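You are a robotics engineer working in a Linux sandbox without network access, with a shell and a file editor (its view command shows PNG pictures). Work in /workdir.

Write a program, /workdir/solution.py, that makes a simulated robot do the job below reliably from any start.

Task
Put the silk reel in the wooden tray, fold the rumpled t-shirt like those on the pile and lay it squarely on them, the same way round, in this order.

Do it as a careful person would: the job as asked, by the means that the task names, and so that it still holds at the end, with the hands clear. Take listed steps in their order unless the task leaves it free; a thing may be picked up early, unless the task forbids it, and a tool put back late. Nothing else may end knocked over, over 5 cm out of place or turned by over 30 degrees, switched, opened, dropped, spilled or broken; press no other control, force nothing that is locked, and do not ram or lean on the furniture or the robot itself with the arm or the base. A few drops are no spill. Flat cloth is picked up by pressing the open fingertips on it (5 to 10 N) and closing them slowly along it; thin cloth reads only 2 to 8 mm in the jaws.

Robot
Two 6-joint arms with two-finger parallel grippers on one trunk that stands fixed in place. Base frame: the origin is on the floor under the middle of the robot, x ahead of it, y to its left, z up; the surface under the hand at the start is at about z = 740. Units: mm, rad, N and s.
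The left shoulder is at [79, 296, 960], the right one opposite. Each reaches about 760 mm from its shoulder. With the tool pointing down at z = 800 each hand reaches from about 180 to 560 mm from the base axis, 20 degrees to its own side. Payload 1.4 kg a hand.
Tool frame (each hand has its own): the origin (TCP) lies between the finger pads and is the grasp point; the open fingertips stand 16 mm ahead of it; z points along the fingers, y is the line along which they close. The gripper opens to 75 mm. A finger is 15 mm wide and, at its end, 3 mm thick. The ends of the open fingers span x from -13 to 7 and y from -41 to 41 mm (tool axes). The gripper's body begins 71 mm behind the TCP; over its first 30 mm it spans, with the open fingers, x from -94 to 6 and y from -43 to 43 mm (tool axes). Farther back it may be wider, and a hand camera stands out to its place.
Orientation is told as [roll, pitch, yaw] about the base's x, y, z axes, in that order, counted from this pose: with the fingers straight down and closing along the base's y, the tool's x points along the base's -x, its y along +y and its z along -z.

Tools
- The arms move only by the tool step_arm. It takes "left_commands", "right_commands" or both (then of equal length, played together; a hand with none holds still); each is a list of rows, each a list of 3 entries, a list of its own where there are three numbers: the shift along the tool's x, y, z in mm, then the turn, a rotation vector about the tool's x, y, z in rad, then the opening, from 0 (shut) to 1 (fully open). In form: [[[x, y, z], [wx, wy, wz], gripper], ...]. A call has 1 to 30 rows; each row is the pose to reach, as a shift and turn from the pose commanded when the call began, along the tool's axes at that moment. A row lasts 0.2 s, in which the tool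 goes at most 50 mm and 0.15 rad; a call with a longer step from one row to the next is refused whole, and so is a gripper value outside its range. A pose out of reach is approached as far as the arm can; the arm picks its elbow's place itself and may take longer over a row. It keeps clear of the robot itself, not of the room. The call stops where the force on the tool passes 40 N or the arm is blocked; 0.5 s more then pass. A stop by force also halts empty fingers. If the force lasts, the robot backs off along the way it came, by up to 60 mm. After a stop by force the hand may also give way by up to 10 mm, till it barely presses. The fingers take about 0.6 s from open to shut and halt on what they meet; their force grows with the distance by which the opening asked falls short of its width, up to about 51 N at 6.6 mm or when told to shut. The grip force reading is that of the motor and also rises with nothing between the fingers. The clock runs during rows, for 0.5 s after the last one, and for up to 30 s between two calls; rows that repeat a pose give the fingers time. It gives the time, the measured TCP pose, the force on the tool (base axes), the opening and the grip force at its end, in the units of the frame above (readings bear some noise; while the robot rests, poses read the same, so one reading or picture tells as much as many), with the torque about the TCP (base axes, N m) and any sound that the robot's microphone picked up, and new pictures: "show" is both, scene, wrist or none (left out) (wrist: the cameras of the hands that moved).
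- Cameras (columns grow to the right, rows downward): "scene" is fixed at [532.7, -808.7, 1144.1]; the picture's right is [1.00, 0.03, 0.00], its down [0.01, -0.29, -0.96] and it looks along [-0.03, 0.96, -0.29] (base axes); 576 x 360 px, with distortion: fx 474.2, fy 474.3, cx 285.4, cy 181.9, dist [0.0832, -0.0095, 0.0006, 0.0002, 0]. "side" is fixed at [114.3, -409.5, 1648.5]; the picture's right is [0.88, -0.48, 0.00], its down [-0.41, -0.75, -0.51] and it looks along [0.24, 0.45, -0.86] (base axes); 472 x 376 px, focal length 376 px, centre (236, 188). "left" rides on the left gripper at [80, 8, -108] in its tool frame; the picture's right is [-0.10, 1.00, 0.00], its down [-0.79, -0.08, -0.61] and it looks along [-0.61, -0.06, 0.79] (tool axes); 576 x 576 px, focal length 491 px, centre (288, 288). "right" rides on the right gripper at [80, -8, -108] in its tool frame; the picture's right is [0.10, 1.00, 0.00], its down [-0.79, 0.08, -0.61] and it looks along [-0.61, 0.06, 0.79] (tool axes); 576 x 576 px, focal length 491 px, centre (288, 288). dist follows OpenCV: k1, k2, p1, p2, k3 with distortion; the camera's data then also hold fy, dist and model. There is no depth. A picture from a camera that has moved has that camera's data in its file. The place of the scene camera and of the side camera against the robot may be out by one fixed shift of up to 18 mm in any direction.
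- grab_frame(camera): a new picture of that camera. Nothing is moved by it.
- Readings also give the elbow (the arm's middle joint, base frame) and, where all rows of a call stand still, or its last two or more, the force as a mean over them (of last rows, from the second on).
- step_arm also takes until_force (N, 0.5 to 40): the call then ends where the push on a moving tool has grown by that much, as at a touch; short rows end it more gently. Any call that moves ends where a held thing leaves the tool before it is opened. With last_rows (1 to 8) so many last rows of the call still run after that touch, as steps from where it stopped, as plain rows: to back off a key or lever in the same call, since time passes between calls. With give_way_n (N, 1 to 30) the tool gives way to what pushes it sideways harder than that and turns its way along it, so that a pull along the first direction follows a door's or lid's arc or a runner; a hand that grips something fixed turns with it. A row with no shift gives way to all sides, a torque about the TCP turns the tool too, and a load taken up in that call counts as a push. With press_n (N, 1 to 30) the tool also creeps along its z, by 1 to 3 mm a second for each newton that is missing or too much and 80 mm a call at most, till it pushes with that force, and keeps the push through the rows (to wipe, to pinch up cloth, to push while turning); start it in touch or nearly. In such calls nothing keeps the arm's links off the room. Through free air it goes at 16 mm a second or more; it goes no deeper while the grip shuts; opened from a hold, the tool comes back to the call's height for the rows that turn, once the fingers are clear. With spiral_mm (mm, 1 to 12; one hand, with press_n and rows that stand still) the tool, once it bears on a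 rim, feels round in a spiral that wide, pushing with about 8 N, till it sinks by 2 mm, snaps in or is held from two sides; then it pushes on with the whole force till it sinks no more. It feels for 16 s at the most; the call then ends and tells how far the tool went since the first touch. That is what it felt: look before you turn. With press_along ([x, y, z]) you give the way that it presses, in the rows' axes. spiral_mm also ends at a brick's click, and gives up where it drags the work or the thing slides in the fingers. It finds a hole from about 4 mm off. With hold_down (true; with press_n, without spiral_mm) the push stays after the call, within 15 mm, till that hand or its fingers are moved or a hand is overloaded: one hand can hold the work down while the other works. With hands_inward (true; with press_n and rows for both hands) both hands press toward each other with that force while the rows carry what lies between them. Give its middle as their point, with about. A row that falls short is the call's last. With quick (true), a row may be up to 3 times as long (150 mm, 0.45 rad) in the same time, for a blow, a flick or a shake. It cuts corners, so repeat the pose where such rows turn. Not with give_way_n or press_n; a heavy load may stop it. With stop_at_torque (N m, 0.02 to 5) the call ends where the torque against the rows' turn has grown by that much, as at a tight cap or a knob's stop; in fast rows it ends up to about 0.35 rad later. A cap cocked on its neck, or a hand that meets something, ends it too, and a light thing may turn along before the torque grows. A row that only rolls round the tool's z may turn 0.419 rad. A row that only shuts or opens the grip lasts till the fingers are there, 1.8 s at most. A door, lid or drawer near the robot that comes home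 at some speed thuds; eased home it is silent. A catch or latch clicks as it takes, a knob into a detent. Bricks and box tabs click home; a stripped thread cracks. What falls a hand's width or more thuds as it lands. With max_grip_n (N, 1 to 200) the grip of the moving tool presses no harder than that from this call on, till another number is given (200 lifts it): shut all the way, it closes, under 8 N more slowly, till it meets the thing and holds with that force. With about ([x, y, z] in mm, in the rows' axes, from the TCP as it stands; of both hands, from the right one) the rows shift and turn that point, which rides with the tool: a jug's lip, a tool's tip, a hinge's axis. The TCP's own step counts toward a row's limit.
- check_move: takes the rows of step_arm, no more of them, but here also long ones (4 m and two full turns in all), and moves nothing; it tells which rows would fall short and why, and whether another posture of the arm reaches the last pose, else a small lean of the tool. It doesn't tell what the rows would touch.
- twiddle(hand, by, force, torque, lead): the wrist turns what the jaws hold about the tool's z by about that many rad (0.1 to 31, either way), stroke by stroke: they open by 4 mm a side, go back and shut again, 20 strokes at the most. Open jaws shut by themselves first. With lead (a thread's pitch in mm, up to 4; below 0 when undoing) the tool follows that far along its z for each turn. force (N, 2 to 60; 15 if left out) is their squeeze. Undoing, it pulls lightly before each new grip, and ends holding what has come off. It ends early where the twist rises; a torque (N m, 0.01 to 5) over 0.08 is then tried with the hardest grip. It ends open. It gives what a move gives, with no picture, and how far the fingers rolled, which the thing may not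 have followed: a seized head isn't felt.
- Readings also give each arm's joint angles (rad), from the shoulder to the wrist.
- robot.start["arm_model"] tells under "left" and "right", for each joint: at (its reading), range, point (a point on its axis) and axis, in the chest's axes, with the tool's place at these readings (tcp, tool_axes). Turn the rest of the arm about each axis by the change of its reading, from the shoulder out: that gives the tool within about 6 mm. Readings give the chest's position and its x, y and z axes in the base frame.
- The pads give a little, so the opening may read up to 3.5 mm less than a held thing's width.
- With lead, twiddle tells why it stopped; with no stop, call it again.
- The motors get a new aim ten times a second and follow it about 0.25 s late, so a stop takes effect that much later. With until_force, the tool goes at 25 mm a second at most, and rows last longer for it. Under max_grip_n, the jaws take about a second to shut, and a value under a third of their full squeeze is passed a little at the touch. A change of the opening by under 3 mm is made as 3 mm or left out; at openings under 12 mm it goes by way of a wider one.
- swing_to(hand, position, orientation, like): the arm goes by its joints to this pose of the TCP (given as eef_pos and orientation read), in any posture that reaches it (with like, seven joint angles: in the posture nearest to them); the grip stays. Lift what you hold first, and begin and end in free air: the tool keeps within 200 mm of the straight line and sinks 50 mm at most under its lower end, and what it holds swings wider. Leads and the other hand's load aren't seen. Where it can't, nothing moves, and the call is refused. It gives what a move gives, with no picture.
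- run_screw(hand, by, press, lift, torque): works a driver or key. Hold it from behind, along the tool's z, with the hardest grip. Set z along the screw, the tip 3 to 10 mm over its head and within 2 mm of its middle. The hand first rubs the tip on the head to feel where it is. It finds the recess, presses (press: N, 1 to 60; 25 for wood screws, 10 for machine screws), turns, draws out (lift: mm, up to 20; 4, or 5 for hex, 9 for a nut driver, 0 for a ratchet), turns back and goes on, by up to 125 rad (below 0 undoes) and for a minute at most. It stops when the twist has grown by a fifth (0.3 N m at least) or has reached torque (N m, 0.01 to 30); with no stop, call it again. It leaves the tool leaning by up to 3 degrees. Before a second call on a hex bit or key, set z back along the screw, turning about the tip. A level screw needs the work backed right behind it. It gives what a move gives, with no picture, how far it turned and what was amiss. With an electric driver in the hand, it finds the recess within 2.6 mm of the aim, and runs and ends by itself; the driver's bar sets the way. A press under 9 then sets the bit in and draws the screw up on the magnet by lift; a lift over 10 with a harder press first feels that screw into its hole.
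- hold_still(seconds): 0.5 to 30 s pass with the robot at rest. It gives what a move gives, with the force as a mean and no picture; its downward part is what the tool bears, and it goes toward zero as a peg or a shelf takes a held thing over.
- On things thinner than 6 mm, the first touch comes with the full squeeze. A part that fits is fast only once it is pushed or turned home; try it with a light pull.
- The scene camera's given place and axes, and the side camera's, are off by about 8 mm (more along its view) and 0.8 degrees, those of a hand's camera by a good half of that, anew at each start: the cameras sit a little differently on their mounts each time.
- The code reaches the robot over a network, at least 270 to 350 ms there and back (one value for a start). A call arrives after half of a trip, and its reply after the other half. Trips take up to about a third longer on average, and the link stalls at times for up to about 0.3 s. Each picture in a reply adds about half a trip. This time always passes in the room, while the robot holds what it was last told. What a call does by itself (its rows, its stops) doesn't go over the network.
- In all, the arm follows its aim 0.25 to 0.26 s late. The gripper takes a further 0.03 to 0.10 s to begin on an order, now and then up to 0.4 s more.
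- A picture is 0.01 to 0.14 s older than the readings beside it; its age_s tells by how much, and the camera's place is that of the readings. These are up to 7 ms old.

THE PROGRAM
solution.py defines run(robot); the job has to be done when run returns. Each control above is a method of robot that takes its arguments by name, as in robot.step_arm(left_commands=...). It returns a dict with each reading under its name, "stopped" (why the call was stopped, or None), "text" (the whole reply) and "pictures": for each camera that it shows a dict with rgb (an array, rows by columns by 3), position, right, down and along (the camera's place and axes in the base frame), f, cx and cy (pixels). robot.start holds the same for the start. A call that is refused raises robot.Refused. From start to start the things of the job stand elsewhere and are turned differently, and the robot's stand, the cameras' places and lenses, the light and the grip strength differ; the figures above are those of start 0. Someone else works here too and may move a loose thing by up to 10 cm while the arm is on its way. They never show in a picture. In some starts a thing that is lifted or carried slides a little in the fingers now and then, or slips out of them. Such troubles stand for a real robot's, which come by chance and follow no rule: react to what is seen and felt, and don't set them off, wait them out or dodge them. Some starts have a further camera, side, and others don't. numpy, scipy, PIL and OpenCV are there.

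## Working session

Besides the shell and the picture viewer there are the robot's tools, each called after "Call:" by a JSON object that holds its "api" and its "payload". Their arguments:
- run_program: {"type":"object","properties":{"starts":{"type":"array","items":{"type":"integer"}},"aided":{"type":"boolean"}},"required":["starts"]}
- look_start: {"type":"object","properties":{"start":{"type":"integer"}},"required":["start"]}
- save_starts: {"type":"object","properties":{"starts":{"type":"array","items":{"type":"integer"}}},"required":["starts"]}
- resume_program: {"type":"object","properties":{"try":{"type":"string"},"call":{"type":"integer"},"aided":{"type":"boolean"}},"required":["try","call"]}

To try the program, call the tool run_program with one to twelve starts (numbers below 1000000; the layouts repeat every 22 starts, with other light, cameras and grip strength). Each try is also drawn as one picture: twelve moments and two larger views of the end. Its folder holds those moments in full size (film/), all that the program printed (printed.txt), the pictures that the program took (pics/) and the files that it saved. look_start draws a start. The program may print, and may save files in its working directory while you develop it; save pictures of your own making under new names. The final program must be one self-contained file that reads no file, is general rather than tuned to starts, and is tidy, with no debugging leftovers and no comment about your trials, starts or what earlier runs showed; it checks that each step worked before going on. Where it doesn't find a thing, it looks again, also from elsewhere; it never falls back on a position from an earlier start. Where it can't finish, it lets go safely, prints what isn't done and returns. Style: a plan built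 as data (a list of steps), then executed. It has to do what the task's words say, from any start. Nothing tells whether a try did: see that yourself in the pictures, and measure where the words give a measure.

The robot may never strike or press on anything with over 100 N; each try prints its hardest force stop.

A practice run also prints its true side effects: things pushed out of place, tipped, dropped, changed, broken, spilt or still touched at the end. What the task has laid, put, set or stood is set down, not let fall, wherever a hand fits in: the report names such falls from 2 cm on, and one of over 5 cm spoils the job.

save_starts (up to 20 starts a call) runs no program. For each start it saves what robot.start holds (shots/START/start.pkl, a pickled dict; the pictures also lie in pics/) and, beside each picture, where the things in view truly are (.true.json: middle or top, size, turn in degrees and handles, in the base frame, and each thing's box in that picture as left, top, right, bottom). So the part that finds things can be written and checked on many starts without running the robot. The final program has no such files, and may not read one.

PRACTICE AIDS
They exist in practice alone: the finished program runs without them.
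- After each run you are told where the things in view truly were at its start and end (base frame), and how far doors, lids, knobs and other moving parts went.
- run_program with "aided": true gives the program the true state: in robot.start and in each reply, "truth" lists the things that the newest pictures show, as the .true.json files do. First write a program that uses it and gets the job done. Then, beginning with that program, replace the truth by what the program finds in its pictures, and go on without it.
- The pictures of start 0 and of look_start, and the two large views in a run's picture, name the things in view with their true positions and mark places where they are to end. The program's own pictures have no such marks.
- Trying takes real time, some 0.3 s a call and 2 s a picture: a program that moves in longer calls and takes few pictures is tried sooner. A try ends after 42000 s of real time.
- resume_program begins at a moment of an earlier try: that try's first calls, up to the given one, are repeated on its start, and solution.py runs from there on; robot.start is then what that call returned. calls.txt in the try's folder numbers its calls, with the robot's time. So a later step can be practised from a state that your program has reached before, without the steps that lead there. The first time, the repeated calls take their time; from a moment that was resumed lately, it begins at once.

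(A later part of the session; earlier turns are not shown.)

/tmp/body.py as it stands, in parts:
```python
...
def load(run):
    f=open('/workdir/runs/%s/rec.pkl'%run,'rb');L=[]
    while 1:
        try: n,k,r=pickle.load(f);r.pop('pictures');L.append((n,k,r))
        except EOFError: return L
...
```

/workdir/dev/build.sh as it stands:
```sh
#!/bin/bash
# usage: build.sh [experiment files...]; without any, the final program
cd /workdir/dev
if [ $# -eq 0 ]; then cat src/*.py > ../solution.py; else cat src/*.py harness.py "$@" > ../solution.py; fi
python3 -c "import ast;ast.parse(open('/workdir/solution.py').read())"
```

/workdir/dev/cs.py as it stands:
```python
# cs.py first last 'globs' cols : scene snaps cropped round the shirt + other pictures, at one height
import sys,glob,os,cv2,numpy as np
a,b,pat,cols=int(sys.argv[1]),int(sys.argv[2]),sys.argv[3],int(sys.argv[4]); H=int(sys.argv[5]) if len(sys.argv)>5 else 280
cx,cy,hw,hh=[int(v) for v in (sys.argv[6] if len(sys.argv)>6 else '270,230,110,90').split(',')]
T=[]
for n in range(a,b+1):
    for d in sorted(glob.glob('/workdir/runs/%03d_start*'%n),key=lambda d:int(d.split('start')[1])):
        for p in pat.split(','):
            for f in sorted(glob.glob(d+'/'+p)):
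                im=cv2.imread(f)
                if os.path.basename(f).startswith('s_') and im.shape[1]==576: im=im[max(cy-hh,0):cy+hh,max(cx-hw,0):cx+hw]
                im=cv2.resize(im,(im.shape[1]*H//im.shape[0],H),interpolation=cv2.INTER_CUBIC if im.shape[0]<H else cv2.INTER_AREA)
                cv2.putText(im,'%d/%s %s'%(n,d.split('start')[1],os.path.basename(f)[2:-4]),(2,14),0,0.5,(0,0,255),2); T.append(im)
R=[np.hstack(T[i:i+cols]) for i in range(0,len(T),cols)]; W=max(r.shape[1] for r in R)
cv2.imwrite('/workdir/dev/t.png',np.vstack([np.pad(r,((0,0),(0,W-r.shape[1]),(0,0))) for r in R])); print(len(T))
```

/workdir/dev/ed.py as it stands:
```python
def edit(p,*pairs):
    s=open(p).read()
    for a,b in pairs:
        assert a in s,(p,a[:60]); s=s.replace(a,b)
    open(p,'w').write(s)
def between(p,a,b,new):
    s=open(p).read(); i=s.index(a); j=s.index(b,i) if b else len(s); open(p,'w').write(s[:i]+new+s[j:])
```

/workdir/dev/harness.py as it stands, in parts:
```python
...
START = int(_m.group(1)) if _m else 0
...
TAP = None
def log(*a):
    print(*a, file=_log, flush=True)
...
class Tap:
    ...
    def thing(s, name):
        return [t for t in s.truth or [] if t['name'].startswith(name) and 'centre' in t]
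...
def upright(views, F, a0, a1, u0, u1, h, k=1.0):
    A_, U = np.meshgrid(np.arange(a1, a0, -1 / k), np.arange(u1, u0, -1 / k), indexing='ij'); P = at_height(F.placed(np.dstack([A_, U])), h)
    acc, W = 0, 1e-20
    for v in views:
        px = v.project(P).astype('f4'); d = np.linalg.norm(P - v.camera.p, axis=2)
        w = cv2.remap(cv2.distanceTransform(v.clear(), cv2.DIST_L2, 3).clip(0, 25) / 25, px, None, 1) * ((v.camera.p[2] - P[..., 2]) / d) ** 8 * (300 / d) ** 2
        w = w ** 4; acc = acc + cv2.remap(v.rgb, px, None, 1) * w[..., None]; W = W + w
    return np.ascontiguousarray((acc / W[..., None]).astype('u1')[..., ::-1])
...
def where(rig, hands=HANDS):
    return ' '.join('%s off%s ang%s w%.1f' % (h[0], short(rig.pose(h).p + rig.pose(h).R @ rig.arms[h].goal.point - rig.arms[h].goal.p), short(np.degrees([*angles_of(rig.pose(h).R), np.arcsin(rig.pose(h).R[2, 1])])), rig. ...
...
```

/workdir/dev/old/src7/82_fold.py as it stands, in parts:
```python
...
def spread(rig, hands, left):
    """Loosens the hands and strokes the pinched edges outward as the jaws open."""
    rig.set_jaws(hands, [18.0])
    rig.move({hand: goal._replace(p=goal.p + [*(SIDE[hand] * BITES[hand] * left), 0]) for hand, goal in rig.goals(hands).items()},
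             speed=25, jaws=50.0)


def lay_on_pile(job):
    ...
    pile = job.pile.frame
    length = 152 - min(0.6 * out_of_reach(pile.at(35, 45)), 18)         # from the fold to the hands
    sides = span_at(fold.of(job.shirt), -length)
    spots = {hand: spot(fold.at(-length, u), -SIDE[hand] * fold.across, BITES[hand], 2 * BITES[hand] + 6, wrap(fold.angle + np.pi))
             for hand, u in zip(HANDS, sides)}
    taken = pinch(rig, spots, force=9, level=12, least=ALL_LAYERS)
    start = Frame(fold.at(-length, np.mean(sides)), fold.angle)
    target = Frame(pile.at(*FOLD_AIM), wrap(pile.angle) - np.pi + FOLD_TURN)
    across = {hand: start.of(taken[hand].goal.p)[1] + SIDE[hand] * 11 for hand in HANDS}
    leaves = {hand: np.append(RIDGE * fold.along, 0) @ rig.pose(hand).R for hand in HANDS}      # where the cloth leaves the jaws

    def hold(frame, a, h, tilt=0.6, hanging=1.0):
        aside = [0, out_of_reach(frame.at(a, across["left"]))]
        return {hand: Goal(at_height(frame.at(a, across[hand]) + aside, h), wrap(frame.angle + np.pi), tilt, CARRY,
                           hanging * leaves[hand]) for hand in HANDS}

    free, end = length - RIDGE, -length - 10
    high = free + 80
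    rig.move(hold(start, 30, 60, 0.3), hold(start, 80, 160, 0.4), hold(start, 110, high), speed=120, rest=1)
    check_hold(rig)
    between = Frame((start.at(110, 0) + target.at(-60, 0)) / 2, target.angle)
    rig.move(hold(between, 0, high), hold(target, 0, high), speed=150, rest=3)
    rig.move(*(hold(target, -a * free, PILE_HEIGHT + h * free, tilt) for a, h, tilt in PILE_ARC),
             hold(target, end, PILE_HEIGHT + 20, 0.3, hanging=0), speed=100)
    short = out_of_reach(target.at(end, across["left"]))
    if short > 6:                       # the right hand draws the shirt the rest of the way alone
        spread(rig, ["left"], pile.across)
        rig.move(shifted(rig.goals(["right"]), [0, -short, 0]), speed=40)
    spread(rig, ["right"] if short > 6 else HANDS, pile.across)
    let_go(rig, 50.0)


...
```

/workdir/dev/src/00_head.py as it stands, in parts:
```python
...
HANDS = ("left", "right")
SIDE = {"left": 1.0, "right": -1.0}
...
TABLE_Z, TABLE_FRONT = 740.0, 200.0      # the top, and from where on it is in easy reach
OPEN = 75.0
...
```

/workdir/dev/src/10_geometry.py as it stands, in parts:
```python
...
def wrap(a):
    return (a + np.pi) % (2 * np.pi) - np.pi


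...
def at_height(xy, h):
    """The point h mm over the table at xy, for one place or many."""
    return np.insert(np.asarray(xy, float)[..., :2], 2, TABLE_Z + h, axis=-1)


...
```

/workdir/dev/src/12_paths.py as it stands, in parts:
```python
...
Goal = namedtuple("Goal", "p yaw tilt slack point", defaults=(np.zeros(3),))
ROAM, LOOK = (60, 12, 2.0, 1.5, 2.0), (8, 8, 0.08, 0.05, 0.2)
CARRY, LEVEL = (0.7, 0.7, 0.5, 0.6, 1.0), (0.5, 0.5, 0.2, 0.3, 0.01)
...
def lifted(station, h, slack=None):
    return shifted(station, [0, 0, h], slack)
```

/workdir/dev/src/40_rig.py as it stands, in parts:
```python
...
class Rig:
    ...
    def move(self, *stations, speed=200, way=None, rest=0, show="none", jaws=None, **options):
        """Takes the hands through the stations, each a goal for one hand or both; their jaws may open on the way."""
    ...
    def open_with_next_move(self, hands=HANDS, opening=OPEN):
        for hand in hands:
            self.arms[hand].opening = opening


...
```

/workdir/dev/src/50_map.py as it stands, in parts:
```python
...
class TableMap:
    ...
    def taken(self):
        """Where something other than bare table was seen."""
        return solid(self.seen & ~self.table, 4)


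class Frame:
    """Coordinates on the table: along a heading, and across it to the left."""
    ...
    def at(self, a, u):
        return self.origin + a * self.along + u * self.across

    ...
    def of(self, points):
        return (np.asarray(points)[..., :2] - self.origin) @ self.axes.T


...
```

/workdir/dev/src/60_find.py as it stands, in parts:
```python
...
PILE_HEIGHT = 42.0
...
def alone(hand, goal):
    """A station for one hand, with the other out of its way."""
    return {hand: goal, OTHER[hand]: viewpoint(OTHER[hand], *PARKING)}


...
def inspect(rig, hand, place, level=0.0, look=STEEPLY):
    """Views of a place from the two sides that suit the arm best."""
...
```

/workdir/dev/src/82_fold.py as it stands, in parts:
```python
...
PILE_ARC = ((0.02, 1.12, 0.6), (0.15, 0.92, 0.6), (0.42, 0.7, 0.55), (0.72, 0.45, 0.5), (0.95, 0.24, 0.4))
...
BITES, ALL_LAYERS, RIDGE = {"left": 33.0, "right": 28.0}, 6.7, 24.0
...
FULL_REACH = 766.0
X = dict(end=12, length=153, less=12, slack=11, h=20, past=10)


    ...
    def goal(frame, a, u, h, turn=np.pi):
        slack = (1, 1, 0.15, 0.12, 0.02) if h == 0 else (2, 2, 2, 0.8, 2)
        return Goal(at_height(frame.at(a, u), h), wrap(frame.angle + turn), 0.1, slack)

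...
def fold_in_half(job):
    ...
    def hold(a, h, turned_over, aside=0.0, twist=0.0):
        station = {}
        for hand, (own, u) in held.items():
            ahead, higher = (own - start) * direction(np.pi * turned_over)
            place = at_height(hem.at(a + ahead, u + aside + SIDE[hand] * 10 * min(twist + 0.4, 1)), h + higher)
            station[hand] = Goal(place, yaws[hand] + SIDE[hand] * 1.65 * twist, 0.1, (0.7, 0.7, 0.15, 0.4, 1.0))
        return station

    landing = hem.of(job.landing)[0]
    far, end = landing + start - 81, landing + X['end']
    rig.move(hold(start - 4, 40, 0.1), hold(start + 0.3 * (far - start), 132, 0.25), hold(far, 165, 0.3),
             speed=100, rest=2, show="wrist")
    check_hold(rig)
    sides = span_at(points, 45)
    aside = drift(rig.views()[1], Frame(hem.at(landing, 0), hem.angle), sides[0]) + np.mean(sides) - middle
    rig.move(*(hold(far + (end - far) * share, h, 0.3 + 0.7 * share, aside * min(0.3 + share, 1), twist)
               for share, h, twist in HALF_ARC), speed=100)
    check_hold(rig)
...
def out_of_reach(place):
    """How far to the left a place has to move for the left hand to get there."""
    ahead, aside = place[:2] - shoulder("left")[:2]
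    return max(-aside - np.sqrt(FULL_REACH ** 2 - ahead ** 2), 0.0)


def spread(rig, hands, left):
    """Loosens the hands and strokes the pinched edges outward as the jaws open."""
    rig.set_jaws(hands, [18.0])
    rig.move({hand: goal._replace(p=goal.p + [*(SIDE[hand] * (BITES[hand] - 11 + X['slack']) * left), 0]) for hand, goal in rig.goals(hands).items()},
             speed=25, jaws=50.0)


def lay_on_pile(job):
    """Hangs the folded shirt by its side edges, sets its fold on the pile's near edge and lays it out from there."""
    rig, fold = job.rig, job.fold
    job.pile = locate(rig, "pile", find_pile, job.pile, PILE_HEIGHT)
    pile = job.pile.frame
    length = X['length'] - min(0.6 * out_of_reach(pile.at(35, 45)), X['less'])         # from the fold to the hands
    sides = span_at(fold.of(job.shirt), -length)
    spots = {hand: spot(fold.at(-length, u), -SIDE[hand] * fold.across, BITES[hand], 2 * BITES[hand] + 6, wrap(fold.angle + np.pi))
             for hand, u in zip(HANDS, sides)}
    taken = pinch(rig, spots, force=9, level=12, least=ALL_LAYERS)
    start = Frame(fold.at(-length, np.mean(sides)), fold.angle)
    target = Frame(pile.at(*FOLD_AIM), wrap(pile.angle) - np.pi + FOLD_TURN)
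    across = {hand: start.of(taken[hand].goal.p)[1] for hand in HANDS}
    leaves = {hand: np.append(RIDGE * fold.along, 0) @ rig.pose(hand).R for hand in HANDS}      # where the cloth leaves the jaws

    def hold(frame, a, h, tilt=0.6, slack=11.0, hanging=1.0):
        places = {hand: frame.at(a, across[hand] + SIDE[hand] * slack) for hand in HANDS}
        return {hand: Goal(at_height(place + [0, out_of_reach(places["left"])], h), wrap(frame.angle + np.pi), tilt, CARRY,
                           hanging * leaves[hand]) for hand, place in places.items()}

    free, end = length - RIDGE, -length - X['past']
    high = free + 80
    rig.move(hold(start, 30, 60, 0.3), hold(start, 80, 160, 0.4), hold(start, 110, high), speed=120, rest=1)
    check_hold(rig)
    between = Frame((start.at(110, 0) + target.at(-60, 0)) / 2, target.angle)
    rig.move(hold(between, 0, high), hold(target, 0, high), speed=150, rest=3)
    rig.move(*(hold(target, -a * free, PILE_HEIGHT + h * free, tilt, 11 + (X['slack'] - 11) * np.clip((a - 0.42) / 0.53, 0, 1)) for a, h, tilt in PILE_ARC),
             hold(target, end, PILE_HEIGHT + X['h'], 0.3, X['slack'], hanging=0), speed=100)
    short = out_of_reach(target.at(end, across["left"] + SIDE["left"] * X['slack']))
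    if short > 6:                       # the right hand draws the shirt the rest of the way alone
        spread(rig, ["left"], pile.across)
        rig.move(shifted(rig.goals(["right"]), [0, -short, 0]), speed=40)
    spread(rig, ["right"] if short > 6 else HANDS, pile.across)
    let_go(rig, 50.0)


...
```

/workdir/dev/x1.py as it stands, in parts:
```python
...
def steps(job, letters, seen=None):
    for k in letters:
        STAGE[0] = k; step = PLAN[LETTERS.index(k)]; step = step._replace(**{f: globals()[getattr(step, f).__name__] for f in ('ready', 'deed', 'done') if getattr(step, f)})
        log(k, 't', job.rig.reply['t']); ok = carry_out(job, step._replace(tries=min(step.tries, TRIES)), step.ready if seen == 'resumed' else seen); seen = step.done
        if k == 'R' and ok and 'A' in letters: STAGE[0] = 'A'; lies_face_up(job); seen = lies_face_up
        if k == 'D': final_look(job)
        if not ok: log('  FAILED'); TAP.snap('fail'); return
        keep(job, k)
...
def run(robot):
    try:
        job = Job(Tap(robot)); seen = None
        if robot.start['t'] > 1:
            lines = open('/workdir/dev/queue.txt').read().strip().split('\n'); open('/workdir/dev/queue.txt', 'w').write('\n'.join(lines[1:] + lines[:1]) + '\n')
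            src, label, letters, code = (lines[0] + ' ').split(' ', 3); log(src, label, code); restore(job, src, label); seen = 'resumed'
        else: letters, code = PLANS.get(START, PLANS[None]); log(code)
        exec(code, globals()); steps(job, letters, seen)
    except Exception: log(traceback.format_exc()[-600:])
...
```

```bash
cd /workdir/dev && python3 - <<'E'
from ed import edit
edit('src/82_fold.py',
("landing + X['end']","landing + 12"),
("length = X['length'] - min(0.6 * out_of_reach(pile.at(35, 45)), X['less'])  ","length = 153 - min(0.6 * out_of_reach(pile.at(35, 45)), 12)  "),
("""    across = {hand: start.of(taken[hand].goal.p)[1] for hand in HANDS}
""","""    across = {hand: start.of(taken[hand].goal.p)[1] + SIDE[hand] * 11 for hand in HANDS}
"""),
("""    def hold(frame, a, h, tilt=0.6, slack=11.0, hanging=1.0):
        places = {hand: frame.at(a, across[hand] + SIDE[hand] * slack) for hand in HANDS}
        return {hand: Goal(at_height(place + [0, out_of_reach(places["left"])], h), wrap(frame.angle + np.pi), tilt, CARRY,
                           hanging * leaves[hand]) for hand, place in places.items()}
""","""    def hold(frame, a, h, tilt=0.6, hanging=1.0):
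        aside = [0, out_of_reach(frame.at(a, across["left"]))]
        return {hand: Goal(at_height(frame.at(a, across[hand]) + aside, h), wrap(frame.angle + np.pi), tilt, CARRY,
                           hanging * leaves[hand]) for hand in HANDS}
"""),
("""    rig.move(*(hold(target, -a * free, PILE_HEIGHT + h * free, tilt, 11 + (X['slack'] - 11) * np.clip((a - 0.42) / 0.53, 0, 1)) for a, h, tilt in PILE_ARC),
             hold(target, end, PILE_HEIGHT + X['h'], 0.3, X['slack'], hanging=0), speed=100)
    short = out_of_reach(target.at(end, across["left"] + SIDE["left"] * X['slack']))
""","""    rig.move(*(hold(target, -a * free, PILE_HEIGHT + h * free, tilt) for a, h, tilt in PILE_ARC),
             hold(target, end, PILE_HEIGHT + 20, 0.3, hanging=0), speed=100)
    short = out_of_reach(target.at(end, across["left"]))
"""),
("-length - X['past']","-length - 10"),
("SIDE[hand] * (BITES[hand] - 11 + X['slack']) * left","SIDE[hand] * BITES[hand] * left"),
("X = dict(end=12, length=153, less=12, slack=11, h=20, past=10)\n",""))
edit('x1.py',("        exec(code, globals()); steps(job, letters, seen)","        globals()['JOB'] = job; exec(code, globals()); steps(job, letters.strip('-'), seen)"))
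E
grep -n "X\[" src/*.py; cat src/40_rig.py; grep STATE /workdir/runs/088_start20[12]/log.txt
```

```text
# ---------------------------------------------------------------- moving the arms

ROW_TIME, ROW_SHIFT, ROW_TURN = 0.2, 46.0, 0.135
JOINT_STIFFNESS = np.array([80.0, 80.0, 80.0, 10.0, 10.0, 10.0])        # N m per rad
JOINT_FRICTION = np.array([0.004, 0.013, 0.008, 0.007, 0.006, 0.006])   # by which a joint trails its command, in rad


class Arm:
    """What is known of one arm: its errors, the angles q that it should read, and those that it was told."""

    def __init__(self, hand, q, opening):
        self.hand, self.opening = hand, opening
        self.errors, self.clear, self.side_room = USUAL_ERRORS.copy(), None, SIDE_ROOM
        self.pile, self.held_from = PLATFORM, None
        self.rest_at(q)

    def rest_at(self, q):
        self.q = self.told = q
        tip = self.true_pose(q)
        yaw, tilt = angles_of(tip.R)
        self.goal = Goal(tip.p, q[0] + wrap(yaw - q[0]), tilt, LOOK)

    def true_pose(self, q):
        return forward(self.hand, bent(q, weight_torques(self.hand, q), self.errors))[0]

    def leading(self, path):
        """The commands for a path: they run ahead of it by as much as friction holds the joints back."""
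        lead, commands = np.clip(self.told - self.q, -JOINT_FRICTION, JOINT_FRICTION), []
        for before, q in zip([self.q, *path], path):
            lead = np.clip(lead + 1.5 * (q - before), -JOINT_FRICTION, JOINT_FRICTION)
            commands.append(q + lead)
        return commands

    def pressing(self, force):
        """The command that presses the fingertips straight down where they are."""
        tip, origins, frames = forward(self.hand, self.q)
        torques = load_torques(origins, frames, tip.p, force)
        return self.q + torques / JOINT_STIFFNESS + JOINT_FRICTION * np.tanh(torques / 0.1)

    def rows(self, commands, openings):
        start, poses = forward(self.hand, self.told)[0], forward(self.hand, np.array(commands))[0]
        shifts = (poses.p - poses.R @ TIP - start.p + start.R @ TIP) @ start.R
        return [[shift.tolist(), turn.tolist(), float(opening / OPEN)]
                for shift, turn, opening in zip(shifts, rotvec(start.R.T @ poses.R), openings)]


class Rig:
    """Both arms, moved together along planned paths."""

    def __init__(self, robot):
        self.robot, self.reply = robot, robot.start
        self.arms = {hand: Arm(hand, inverse(hand, self.reading(hand)), OPEN if self.width(hand) > 40 else 0.0)
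                     for hand in HANDS}

    def reading(self, hand):
        R = Rotation.from_euler("xyz", self.reply[hand + "_orientation"]).as_matrix() @ DOWN
        return Pose(np.array(self.reply[hand + "_eef_pos"]) + R @ TIP, R)

    def pose(self, hand):
        """Where the fingertips truly are."""
        return self.arms[hand].true_pose(inverse(hand, self.reading(hand)))

    def width(self, hand):
        return self.reply[hand + "_gripper_width"]

    def views(self):
        pictures = self.reply.get("pictures") or {}
        return [View(self.arms[hand], pictures[hand], self.reading(hand)) for hand in HANDS if hand in pictures]

    def restart(self, hands=HANDS):
        """Sets the commands to where the hands are, so that shifts count from a known pose."""
        for hand in hands:
            pose = self.reading(hand)
            self.arms[hand].rest_at(inverse(hand, pose))
            try:
                self.reply = self.robot.swing_to(hand=hand, position=(pose.p - pose.R @ TIP).tolist(),
                                                 orientation=Rotation.from_matrix(pose.R @ DOWN).as_euler("xyz").tolist())
            except self.robot.Refused:
                continue

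    def play(self, commands, openings=None, **options):
        """Runs one call, with a row for each command. Raises Stopped if it is cut short."""
        for hand, track in commands.items():
            arm = self.arms[hand]
            widths = (openings or {}).get(hand, [arm.opening] * len(track))
            options[hand + "_commands"] = arm.rows(track, widths)
            arm.told, arm.opening = track[-1], widths[-1]
        self.reply = self.robot.step_arm(**options)
        stopped = self.reply["stopped"] or next((key for key in self.reply if "out of reach" in key), None)
        if stopped:
            self.restart(commands)
            raise Stopped(stopped)

    def in_rows(self, path, speed):
        """The commands of both arms for a path, at steps that fit into a row."""
        knots, needs = {}, []
        for index, (hand, arm) in enumerate(self.arms.items()):
            coarse = [arm.told, *arm.leading(path[:, index])]
            knots[hand] = resampled(coarse, np.arange(len(coarse)), np.linspace(0, len(path), 8 * len(path) + 1))
            tips = forward(hand, knots[hand])[0]
            needs += [np.linalg.norm(np.diff(tips.p - tips.R @ TIP, axis=0), axis=1) / min(speed * ROW_TIME, ROW_SHIFT),
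                      np.linalg.norm(rotvec(tips.R[:-1].swapaxes(1, 2) @ tips.R[1:]), axis=1) / ROW_TURN]
        times = np.r_[0, np.cumsum(np.max(needs, axis=0) + 1e-4)]
        rows = np.linspace(0, times[-1], int(times[-1]) + 2)[1:]
        return {hand: resampled(knots[hand], times, rows) for hand in HANDS}

    def in_reach(self, commands):
        count = len(commands["left"])
        picked = np.unique(np.linspace(0, count - 1, min(count, 30)).round().astype(int))
        rows = {hand + "_commands": arm.rows(commands[hand][picked], [arm.opening] * 30) for hand, arm in self.arms.items()}
        return "fall short" not in self.robot.check_move(**rows)["text"]

    def plan(self, stations, way, speed):
        """The knots, path and commands of the first way on which the arms keep well apart, else of the best one."""
        detours, best, widest = [()], None, -np.inf
        if way is ROAM:
            parked = {hand: viewpoint(hand, *PARKING) for hand in stations[0]}
            detours += [(parked,)] + [(parked, {hand: goal}) for hand, goal in stations[0].items() if len(parked) > 1]
        for margin, detour in product((0, 12, 28), detours):
            knots = knots_through(self.arms, (*detour, *stations), way)
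            path = smooth_path(self.arms, knots, margin)
            commands = self.in_rows(path, speed)
            gap = ball_gaps(*(ball_centres(hand, commands[hand]) for hand in HANDS), RADII, RADII).min()
            if gap > widest + 3 and self.in_reach(commands):
                best, widest = (knots, path, commands), gap
            if widest > 15:
                break
        if not best:
            raise Trouble("the arms find no way")
        return best

    def move(self, *stations, speed=200, way=None, rest=0, show="none", jaws=None, **options):
        """Takes the hands through the stations, each a goal for one hand or both; their jaws may open on the way."""
        knots, path, commands = self.plan(stations, way, speed)
        count = len(commands["left"])
        rows = np.minimum(np.arange(count + rest), count - 1)
        parts = np.array_split(rows, -(-len(rows) // 30))
        widths = {hand: np.linspace(arm.opening, jaws if jaws and hand in stations[-1] else arm.opening, count)
                  for hand, arm in self.arms.items()}
        for part in parts:
            self.play({hand: commands[hand][part] for hand in HANDS}, {hand: widths[hand][part] for hand in HANDS},
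                      show=show if part is parts[-1] else "none", **options)
        for index, (hand, arm) in enumerate(self.arms.items()):
            arm.q, arm.goal = path[-1, index], knots[hand][-1]

    def set_jaws(self, hands, openings):
        """Steps the jaws through the openings while the hands stand still."""
        with suppress(Stopped):
            self.play({hand: [self.arms[hand].told] * len(openings) for hand in hands}, {hand: openings for hand in hands})

    def look(self, station):
        """Takes the hands to the station, through free air, and returns what their cameras show."""
        self.move(station, speed=230, way=ROAM, rest=1, show="wrist")
        return {view.arm.hand: view for view in self.views()}

    def backed_off(self, station, distance):
        """The station with each hand drawn back along its fingers."""
        whole = {hand: station.get(hand, arm.goal) for hand, arm in self.arms.items()}
        axes = {hand: self.arms[hand].true_pose(q).R[:, 2] for hand, q in zip(HANDS, postures(self.arms, [whole])[0][0])}
        return {hand: goal._replace(p=goal.p - distance * axes[hand], slack=(*goal.slack[:3], 0.1, goal.slack[4]),
                                    tilt=np.arctan2(axes[hand][:2] @ direction(goal.yaw), -axes[hand][2]))
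                for hand, goal in station.items()}

    def goals(self, hands=HANDS):
        return {hand: self.arms[hand].goal for hand in hands}

    def open_with_next_move(self, hands=HANDS, opening=OPEN):
        for hand in hands:
            self.arms[hand].opening = opening


def check_hold(rig, hands=HANDS, least=0.6):
    for hand in hands:
        if rig.width(hand) < least:
            raise Trouble(f"the {hand} hand is empty")


def set_down(rig, station):
    """Lowers what the hands hold until it is felt to rest: it may have slid in the fingers, and a first touch may be friction."""
    rig.move(lifted(station, 40), speed=120)
    for _ in range(2):
        with suppress(Stopped):
            return rig.move(station, speed=18, rest=1, until_force=12)


def let_go_safely(rig):
    """Takes what the hands hold back to where it lay, opens them there and lifts them clear."""
    shut = {hand: arm.held_from for hand, arm in rig.arms.items() if arm.opening == 0 and arm.held_from}
    loaded = {hand: goal for hand, goal in shut.items() if rig.width(hand) > 0.6}
    empty = {hand: arm.goal for hand, arm in rig.arms.items() if hand not in loaded and arm.goal.p[2] < TABLE_Z + 90}

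    def lay_back():
        here = rig.goals(loaded)
        if any(norm((here[hand].p - loaded[hand].p)[:2]) > 20 for hand in loaded):
            rise = max(TABLE_Z + 110 - min(goal.p[2] for goal in here.values()), 0)
            rig.move(lifted(here, rise, CARRY), lifted(loaded, 100), speed=120, way=CARRY)
        set_down(rig, loaded)

    def open_jaws(hands):
        for hand in hands:
            rig.set_jaws([hand], [min(rig.width(hand) + 20, OPEN)])

    for hands, action in ((empty, lambda: open_jaws(empty)), (empty, lambda: rig.move(lifted(empty, 90, CARRY))),
                          (loaded, lay_back), (loaded, lambda: open_jaws(loaded)),
                          (loaded, lambda: rig.move(lifted(rig.goals(loaded), 90, CARRY)))):
        try:
            if hands:
                action()
        except (Trouble, rig.robot.Refused) as trouble:
            print("While letting go:", trouble)
    rig.open_with_next_move()
/workdir/runs/088_start201/log.txt:#STATE S 18
/workdir/runs/088_start201/log.txt:#STATE R 74
/workdir/runs/088_start201/log.txt:#STATE A 100
/workdir/runs/088_start201/log.txt:#STATE B 122
/workdir/runs/088_start201/log.txt:#STATE C 145
/workdir/runs/088_start201/log.txt:#STATE D 182
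/workdir/runs/088_start202/log.txt:#STATE S 18
/workdir/runs/088_start202/log.txt:#STATE R 76
/workdir/runs/088_start202/log.txt:#STATE A 100
/workdir/runs/088_start202/log.txt:#STATE B 133
/workdir/runs/088_start202/log.txt:#STATE C 154
/workdir/runs/088_start202/log.txt:#STATE D 191
```

```bash
cd /workdir/dev && sed -i '$d' x1.py && cat >> x1.py <<'E'
def exam(tag):
    F = JOB.pile.frame; views = inspect(JOB.rig, 'right', F.at(10, 0), 70); im = upright(views, F, -140, 140, -130, 130, 70)
    cv2.imwrite('e_%03d_%s.jpg' % (TAP.n, tag), im); G = Frame(json.load(open('/workdir/dev/layouts.json'))[str(START % 22)]['folded']['centre'], 0)
    T = TAP.thing('rumpled')[0]; log('  exam', tag, 'top', T['top_z'] - 782, 'z', T['centre'][2] - 782, 'box', short(G.of(T['corners'])), 'neck', short(G.of(T['neck'])), 'pile', short(G.of(TAP.thing('folded')[0]['centre'])))
def pat(a, h):
    rig, F = JOB.rig, JOB.pile.frame
    for u in (-40, 0, 40):
        g = {'right': Goal(at_height(F.at(a, u), PILE_HEIGHT + h), wrap(F.angle), 0.1, LEVEL)}
        rig.move(alone('right', lifted(g, 55)['right']), way=ROAM if u == -40 else None); rig.move(g, speed=60, rest=1); log('   ', where(rig, ['right'])); rig.move(lifted(g, 55))
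def stroke(a, h, u0=32, u1=80):
    rig, F = JOB.rig, JOB.pile.frame
    st = lambda u: {hand: Goal(at_height(F.at(a, SIDE[hand] * u), PILE_HEIGHT + h), wrap(F.angle), 0.3, CARRY) for hand in HANDS}
    rig.open_with_next_move(HANDS, 14.0); rig.move(lifted(st(u0 + 15), 70), way=ROAM); rig.move(lifted(st(u0), 35), st(u0), speed=80); log('   ', where(rig))
    rig.move(st(u1), speed=30, jaws=40.0); log('   ', where(rig)); rig.move(lifted(st(u1), 70)); rig.open_with_next_move()
PLANS = {None: ("SRABCD", "")}
E
echo "088_start202 D - exam('0'); pat(-88, 8); exam('pat'); stroke(-40, 14); exam('s1'); stroke(10, 12); exam('s2')" > queue.txt; ./build.sh x1.py
```

```text
(no output)
```

Call:
{"api": "resume_program", "payload": {"try": "088_start202", "call": 191, "aided": true}}

```text
start 202: the program ran to its end; ended at 436 s after 52 calls; force stops 0; side effects: none; picture: runs/090_start202/film.png
truly, at the start (base frame, mm): silk reel middle [546.0, -260.0, 761.0], turned -134.0 degrees; wooden tray top [341.0, 524.0, 744.0], turned -113.0 degrees; rumpled t-shirt middle [418.0, 123.0, 748.0], its own corners (two of the hem, then the upper outer ends) [[343.0, 274.0, 742.0], [220.0, 50.0, 742.0], [465.0, -115.0, 743.0], [471.0, 323.0, 741.0]], the middle of its top edge [593.0, 118.0, 742.0], 67% lying open; folded yellow t-shirt middle [338.0, -267.0, 771.0], turned -89.0 degrees; folded yellow t-shirt middle [349.0, -274.0, 750.0], turned -91.0 degrees; neck disc middle [319.0, -555.0, 744.0], turned -90.0 degrees; shoulder piece middle [222.0, -555.0, 753.0], turned -77.0 degrees; wooden tray middle [341.0, 524.0, 750.0], turned -113.0 degrees
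truly, at the end (base frame, mm): silk reel middle [342.0, 529.0, 766.0], turned -42.0 degrees; wooden tray top [341.0, 524.0, 744.0], turned -113.0 degrees; rumpled t-shirt middle [325.0, -267.0, 793.0], its own corners (two of the hem, then the upper outer ends) [[397.0, -249.0, 791.0], [367.0, -312.0, 788.0], [334.0, -213.0, 798.0], [372.0, -281.0, 789.0]], the middle of its top edge [446.0, -272.0, 783.0], 30% lying open; folded yellow t-shirt middle [338.0, -267.0, 771.0], turned -89.0 degrees; folded yellow t-shirt middle [349.0, -274.0, 750.0], turned -91.0 degrees; wooden tray middle [341.0, 524.0, 750.0], turned -113.0 degrees; shoulder piece middle [222.0, -555.0, 753.0], turned -77.0 degrees
```

```bash
cd /workdir/dev && grep -v "^#" /workdir/runs/090_start202/log.txt | cut -c1-170; python3 cs.py 90 90 'e_*.jpg' 4 420
```

```text
088_start202 D exam('0'); pat(-88, 8); exam('pat'); stroke(-40, 14); exam('s1'); stroke(10, 12); exam('s2') 
  matches 99 room 702 700 True
  exam 0 top 49.0 z 15.0 box [[90,70],[-94,84],[-110,-94],[98,-88]] neck [101,-18] pile [0,0]
    r off[0,-1,0] ang[2,0,0] w74.4
    r off[-1,-1,1] ang[2,3,0] w74.6
    r off[-1,-1,0] ang[1,3,0] w74.4
  exam pat top 45.0 z 14.0 box [[-99,83],[-113,-93],[98,-88],[91,72]] neck [101,-18] pile [0,0]
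    l off[-2,-2,7] ang[2,18,-24] w14.2 r off[-2,0,-1] ang[-7,-7,24] w14.4
    l off[0,-7,3] ang[3,17,-15] w39.6 r off[0,2,0] ang[-1,0,12] w39.6
  exam s1 top 37.0 z 12.0 box [[-101,89],[-112,-93],[99,-84],[99,85]] neck [103,-15] pile [0,0]
    l off[0,-3,8] ang[1,26,-23] w13.9 r off[-1,-1,0] ang[-4,-3,23] w14.2
    l off[1,-12,7] ang[2,23,-16] w39.8 r off[-1,2,1] ang[-1,2,12] w39.8
  exam s2 top 31.0 z 11.0 box [[97,96],[-102,89],[-113,-93],[103,-84]] neck [108,-5] pile [0,0]
4
```

View /workdir/dev/t.png

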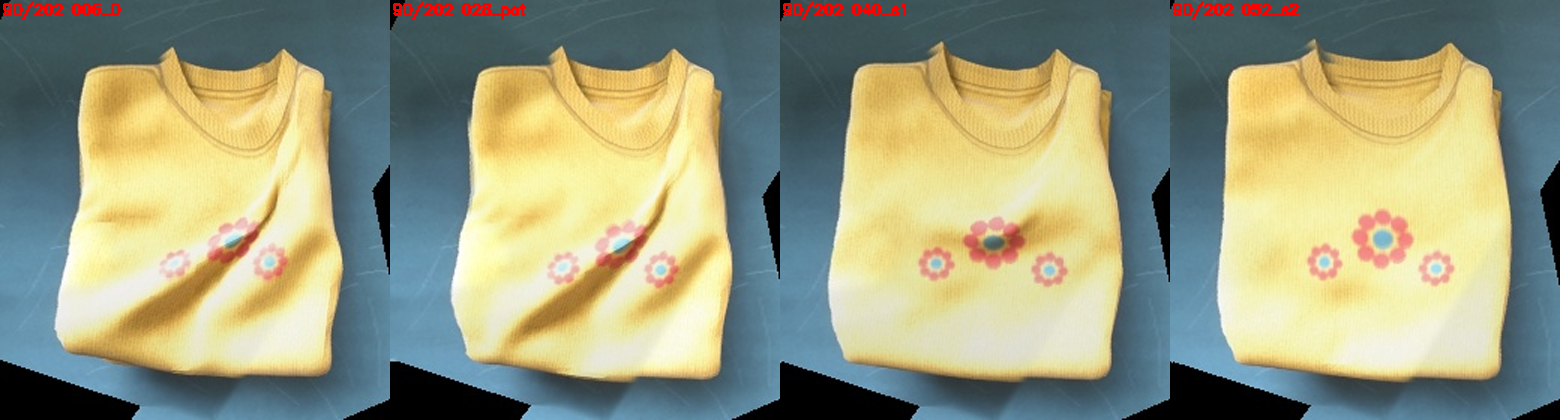

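```bash
cd /workdir/dev && sed -i '$d' x1.py && cat >> x1.py <<'E'
def iron(a, h, u0=10, sides=(1, -1)):
    rig, F = JOB.rig, JOB.pile.frame
    for side in sides:
        g = lambda u: {'right': Goal(at_height(F.at(a, side * u), PILE_HEIGHT + h), wrap(F.angle), 0.1, LEVEL)}
        rig.open_with_next_move(['right'], 14.0)
        if rig.arms['right'].goal.p[2] > TABLE_Z + 140: rig.move(alone('right', lifted(g(u0), 50)['right']), way=ROAM)
        rig.move(lifted(g(u0), 40), g(u0), speed=100)
        rig.move(g(u0 + 30), speed=20, jaws=OPEN); log('   ', where(rig, ['right']), rig.reply['right_force']); rig.move(lifted(g(u0 + 30), 40), speed=120)
PLANS = {None: ("SRABCD", "")}
E
echo "088_start202 D - iron(-45, 13); exam('1'); iron(10, 12); exam('2'); iron(50, 10); exam('3'); iron(-80, 11); exam('4')" > queue.txt; ./build.sh x1.py
```

```text
(no output)
```

Call:
{"api": "resume_program", "payload": {"try": "088_start202", "call": 191, "aided": true}}

```text
start 202: the program ran to its end; ended at 459 s after 74 calls; force stops 0; side effects: none; picture: runs/091_start202/film.png
truly, at the start (base frame, mm): silk reel middle [546.0, -260.0, 761.0], turned -134.0 degrees; wooden tray top [341.0, 524.0, 744.0], turned -113.0 degrees; rumpled t-shirt middle [418.0, 123.0, 748.0], its own corners (two of the hem, then the upper outer ends) [[343.0, 274.0, 742.0], [220.0, 50.0, 742.0], [465.0, -115.0, 743.0], [471.0, 323.0, 741.0]], the middle of its top edge [593.0, 118.0, 742.0], 67% lying open; folded yellow t-shirt middle [338.0, -267.0, 771.0], turned -89.0 degrees; folded yellow t-shirt middle [349.0, -274.0, 750.0], turned -91.0 degrees; neck disc middle [319.0, -555.0, 744.0], turned -90.0 degrees; shoulder piece middle [222.0, -555.0, 753.0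], turned -77.0 degrees; wooden tray middle [341.0, 524.0, 750.0], turned -113.0 degrees
truly, at the end (base frame, mm): silk reel middle [342.0, 529.0, 766.0], turned -42.0 degrees; wooden tray top [341.0, 524.0, 744.0], turned -113.0 degrees; rumpled t-shirt middle [320.0, -281.0, 793.0], its own corners (two of the hem, then the upper outer ends) [[395.0, -259.0, 791.0], [363.0, -332.0, 790.0], [335.0, -234.0, 795.0], [369.0, -293.0, 792.0]], the middle of its top edge [446.0, -301.0, 783.0], 30% lying open; folded yellow t-shirt middle [338.0, -267.0, 771.0], turned -89.0 degrees; folded yellow t-shirt middle [349.0, -274.0, 750.0], turned -91.0 degrees; wooden tray middle [341.0, 524.0, 750.0], turned -113.0 degrees; shoulder piece middle [222.0, -555.0, 753.0], turned -77.0 degrees
```

```bash
cd /workdir/dev && grep -v "^#" /workdir/runs/091_start202/log.txt | cut -c1-170; python3 cs.py 91 91 'e_*.jpg' 4 420
```

```text
088_start202 D iron(-45, 13); exam('1'); iron(10, 12); exam('2'); iron(50, 10); exam('3'); iron(-80, 11); exam('4') 
  matches 99 room 702 700 True
    r off[-4,-4,-2] ang[4,4,-1] w74.4 [-3.2, -2.5, 0.8]
    r off[-2,3,-3] ang[0,4,0] w74.6 [0.1, 2.0, 1.2]
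  exam 1 top 38.0 z 13.0 box [[-98,86],[-115,-92],[99,-88],[97,80]] neck [103,-18] pile [0,0]
    r off[1,-3,-1] ang[4,3,0] w74.9 [-0.9, -1.8, 0.6]
    r off[-1,7,-2] ang[1,4,1] w74.9 [3.3, 1.7, 1.2]
  exam 2 top 43.0 z 12.0 box [[-95,80],[-117,-93],[98,-108],[100,68]] neck [108,-32] pile [0,0]
    r off[-3,-4,-3] ang[3,3,0] w74.9 [-2.4, -0.8, 1.5]
    r off[-1,3,-1] ang[1,4,0] w74.9 [-0.3, 1.3, 0.3]
  exam 3 top 43.0 z 11.0 box [[-95,80],[-117,-93],[95,-113],[103,66]] neck [112,-37] pile [0,0]
    r off[-3,-4,-1] ang[4,3,-1] w74.4 [0.8, -1.8, 1.3]
    r off[-1,4,-3] ang[0,4,1] w74.9 [4.0, 1.2, 0.3]
  exam 4 top 37.0 z 11.0 box [[-105,74],[-121,-100],[116,-88],[100,69]] neck [108,-34] pile [0,0]
4
```

View /workdir/dev/t.png

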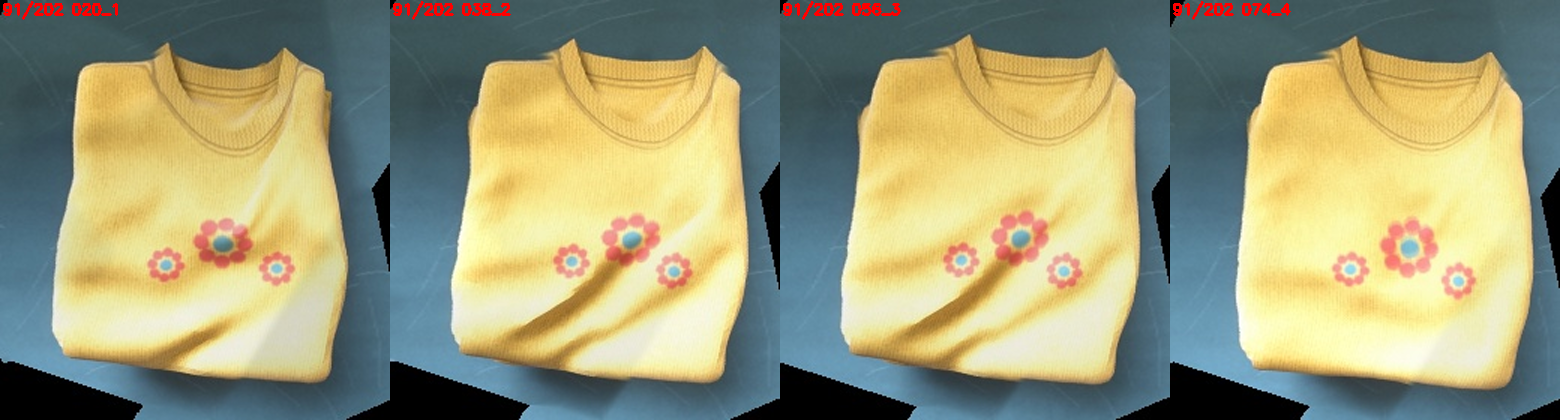

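```bash
cd /workdir/dev && sed -i '$d' x1.py && cat >> x1.py <<'E'
def tug(a, h, u0=58, du=18, da=0, w=14.0):
    rig, F = JOB.rig, JOB.pile.frame
    st = lambda u, a=a: {hand: Goal(at_height(F.at(a, SIDE[hand] * u), PILE_HEIGHT + h), wrap(F.angle), 0.3, CARRY) for hand in HANDS}
    rig.open_with_next_move(HANDS, w)
    if rig.arms['right'].goal.p[2] > TABLE_Z + 140: rig.move(lifted(st(u0 + 10), 70), way=ROAM)
    rig.move(lifted(st(u0), 40), st(u0), speed=80); log('   ', where(rig))
    rig.move(st(u0 + du, a + da), speed=25, rest=1); log('   ', where(rig)); rig.move(lifted(st(u0 + du, a + da), 45)); rig.open_with_next_move()
PLANS = {None: ("SRABCD", "")}
E
echo "088_start202 D - tug(-60, 9); exam('1'); tug(-10, 9); exam('2'); tug(35, 8, da=8); exam('3'); tug(-80, 8, da=-8); exam('4')" > queue.txt; ./build.sh x1.py
```

```text
(no output)
```

Call:
{"api": "resume_program", "payload": {"try": "088_start202", "call": 191, "aided": true}}

```text
start 202: the program ran to its end; ended at 439 s after 50 calls; force stops 0; side effects: none; picture: runs/092_start202/film.png
truly, at the start (base frame, mm): silk reel middle [546.0, -260.0, 761.0], turned -134.0 degrees; wooden tray top [341.0, 524.0, 744.0], turned -113.0 degrees; rumpled t-shirt middle [418.0, 123.0, 748.0], its own corners (two of the hem, then the upper outer ends) [[343.0, 274.0, 742.0], [220.0, 50.0, 742.0], [465.0, -115.0, 743.0], [471.0, 323.0, 741.0]], the middle of its top edge [593.0, 118.0, 742.0], 67% lying open; folded yellow t-shirt middle [338.0, -267.0, 771.0], turned -89.0 degrees; folded yellow t-shirt middle [349.0, -274.0, 750.0], turned -91.0 degrees; neck disc middle [319.0, -555.0, 744.0], turned -90.0 degrees; shoulder piece middle [222.0, -555.0, 753.0], turned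 -77.0 degrees; wooden tray middle [341.0, 524.0, 750.0], turned -113.0 degrees
truly, at the end (base frame, mm): silk reel middle [342.0, 529.0, 766.0], turned -42.0 degrees; wooden tray top [341.0, 524.0, 744.0], turned -113.0 degrees; rumpled t-shirt middle [324.0, -274.0, 793.0], its own corners (two of the hem, then the upper outer ends) [[400.0, -256.0, 790.0], [365.0, -314.0, 788.0], [333.0, -223.0, 796.0], [373.0, -290.0, 794.0]], the middle of its top edge [443.0, -283.0, 783.0], 29% lying open; folded yellow t-shirt middle [338.0, -267.0, 771.0], turned -89.0 degrees; folded yellow t-shirt middle [349.0, -274.0, 750.0], turned -91.0 degrees; wooden tray middle [341.0, 524.0, 750.0], turned -113.0 degrees; shoulder piece middle [222.0, -555.0, 753.0], turned -77.0 degrees
```

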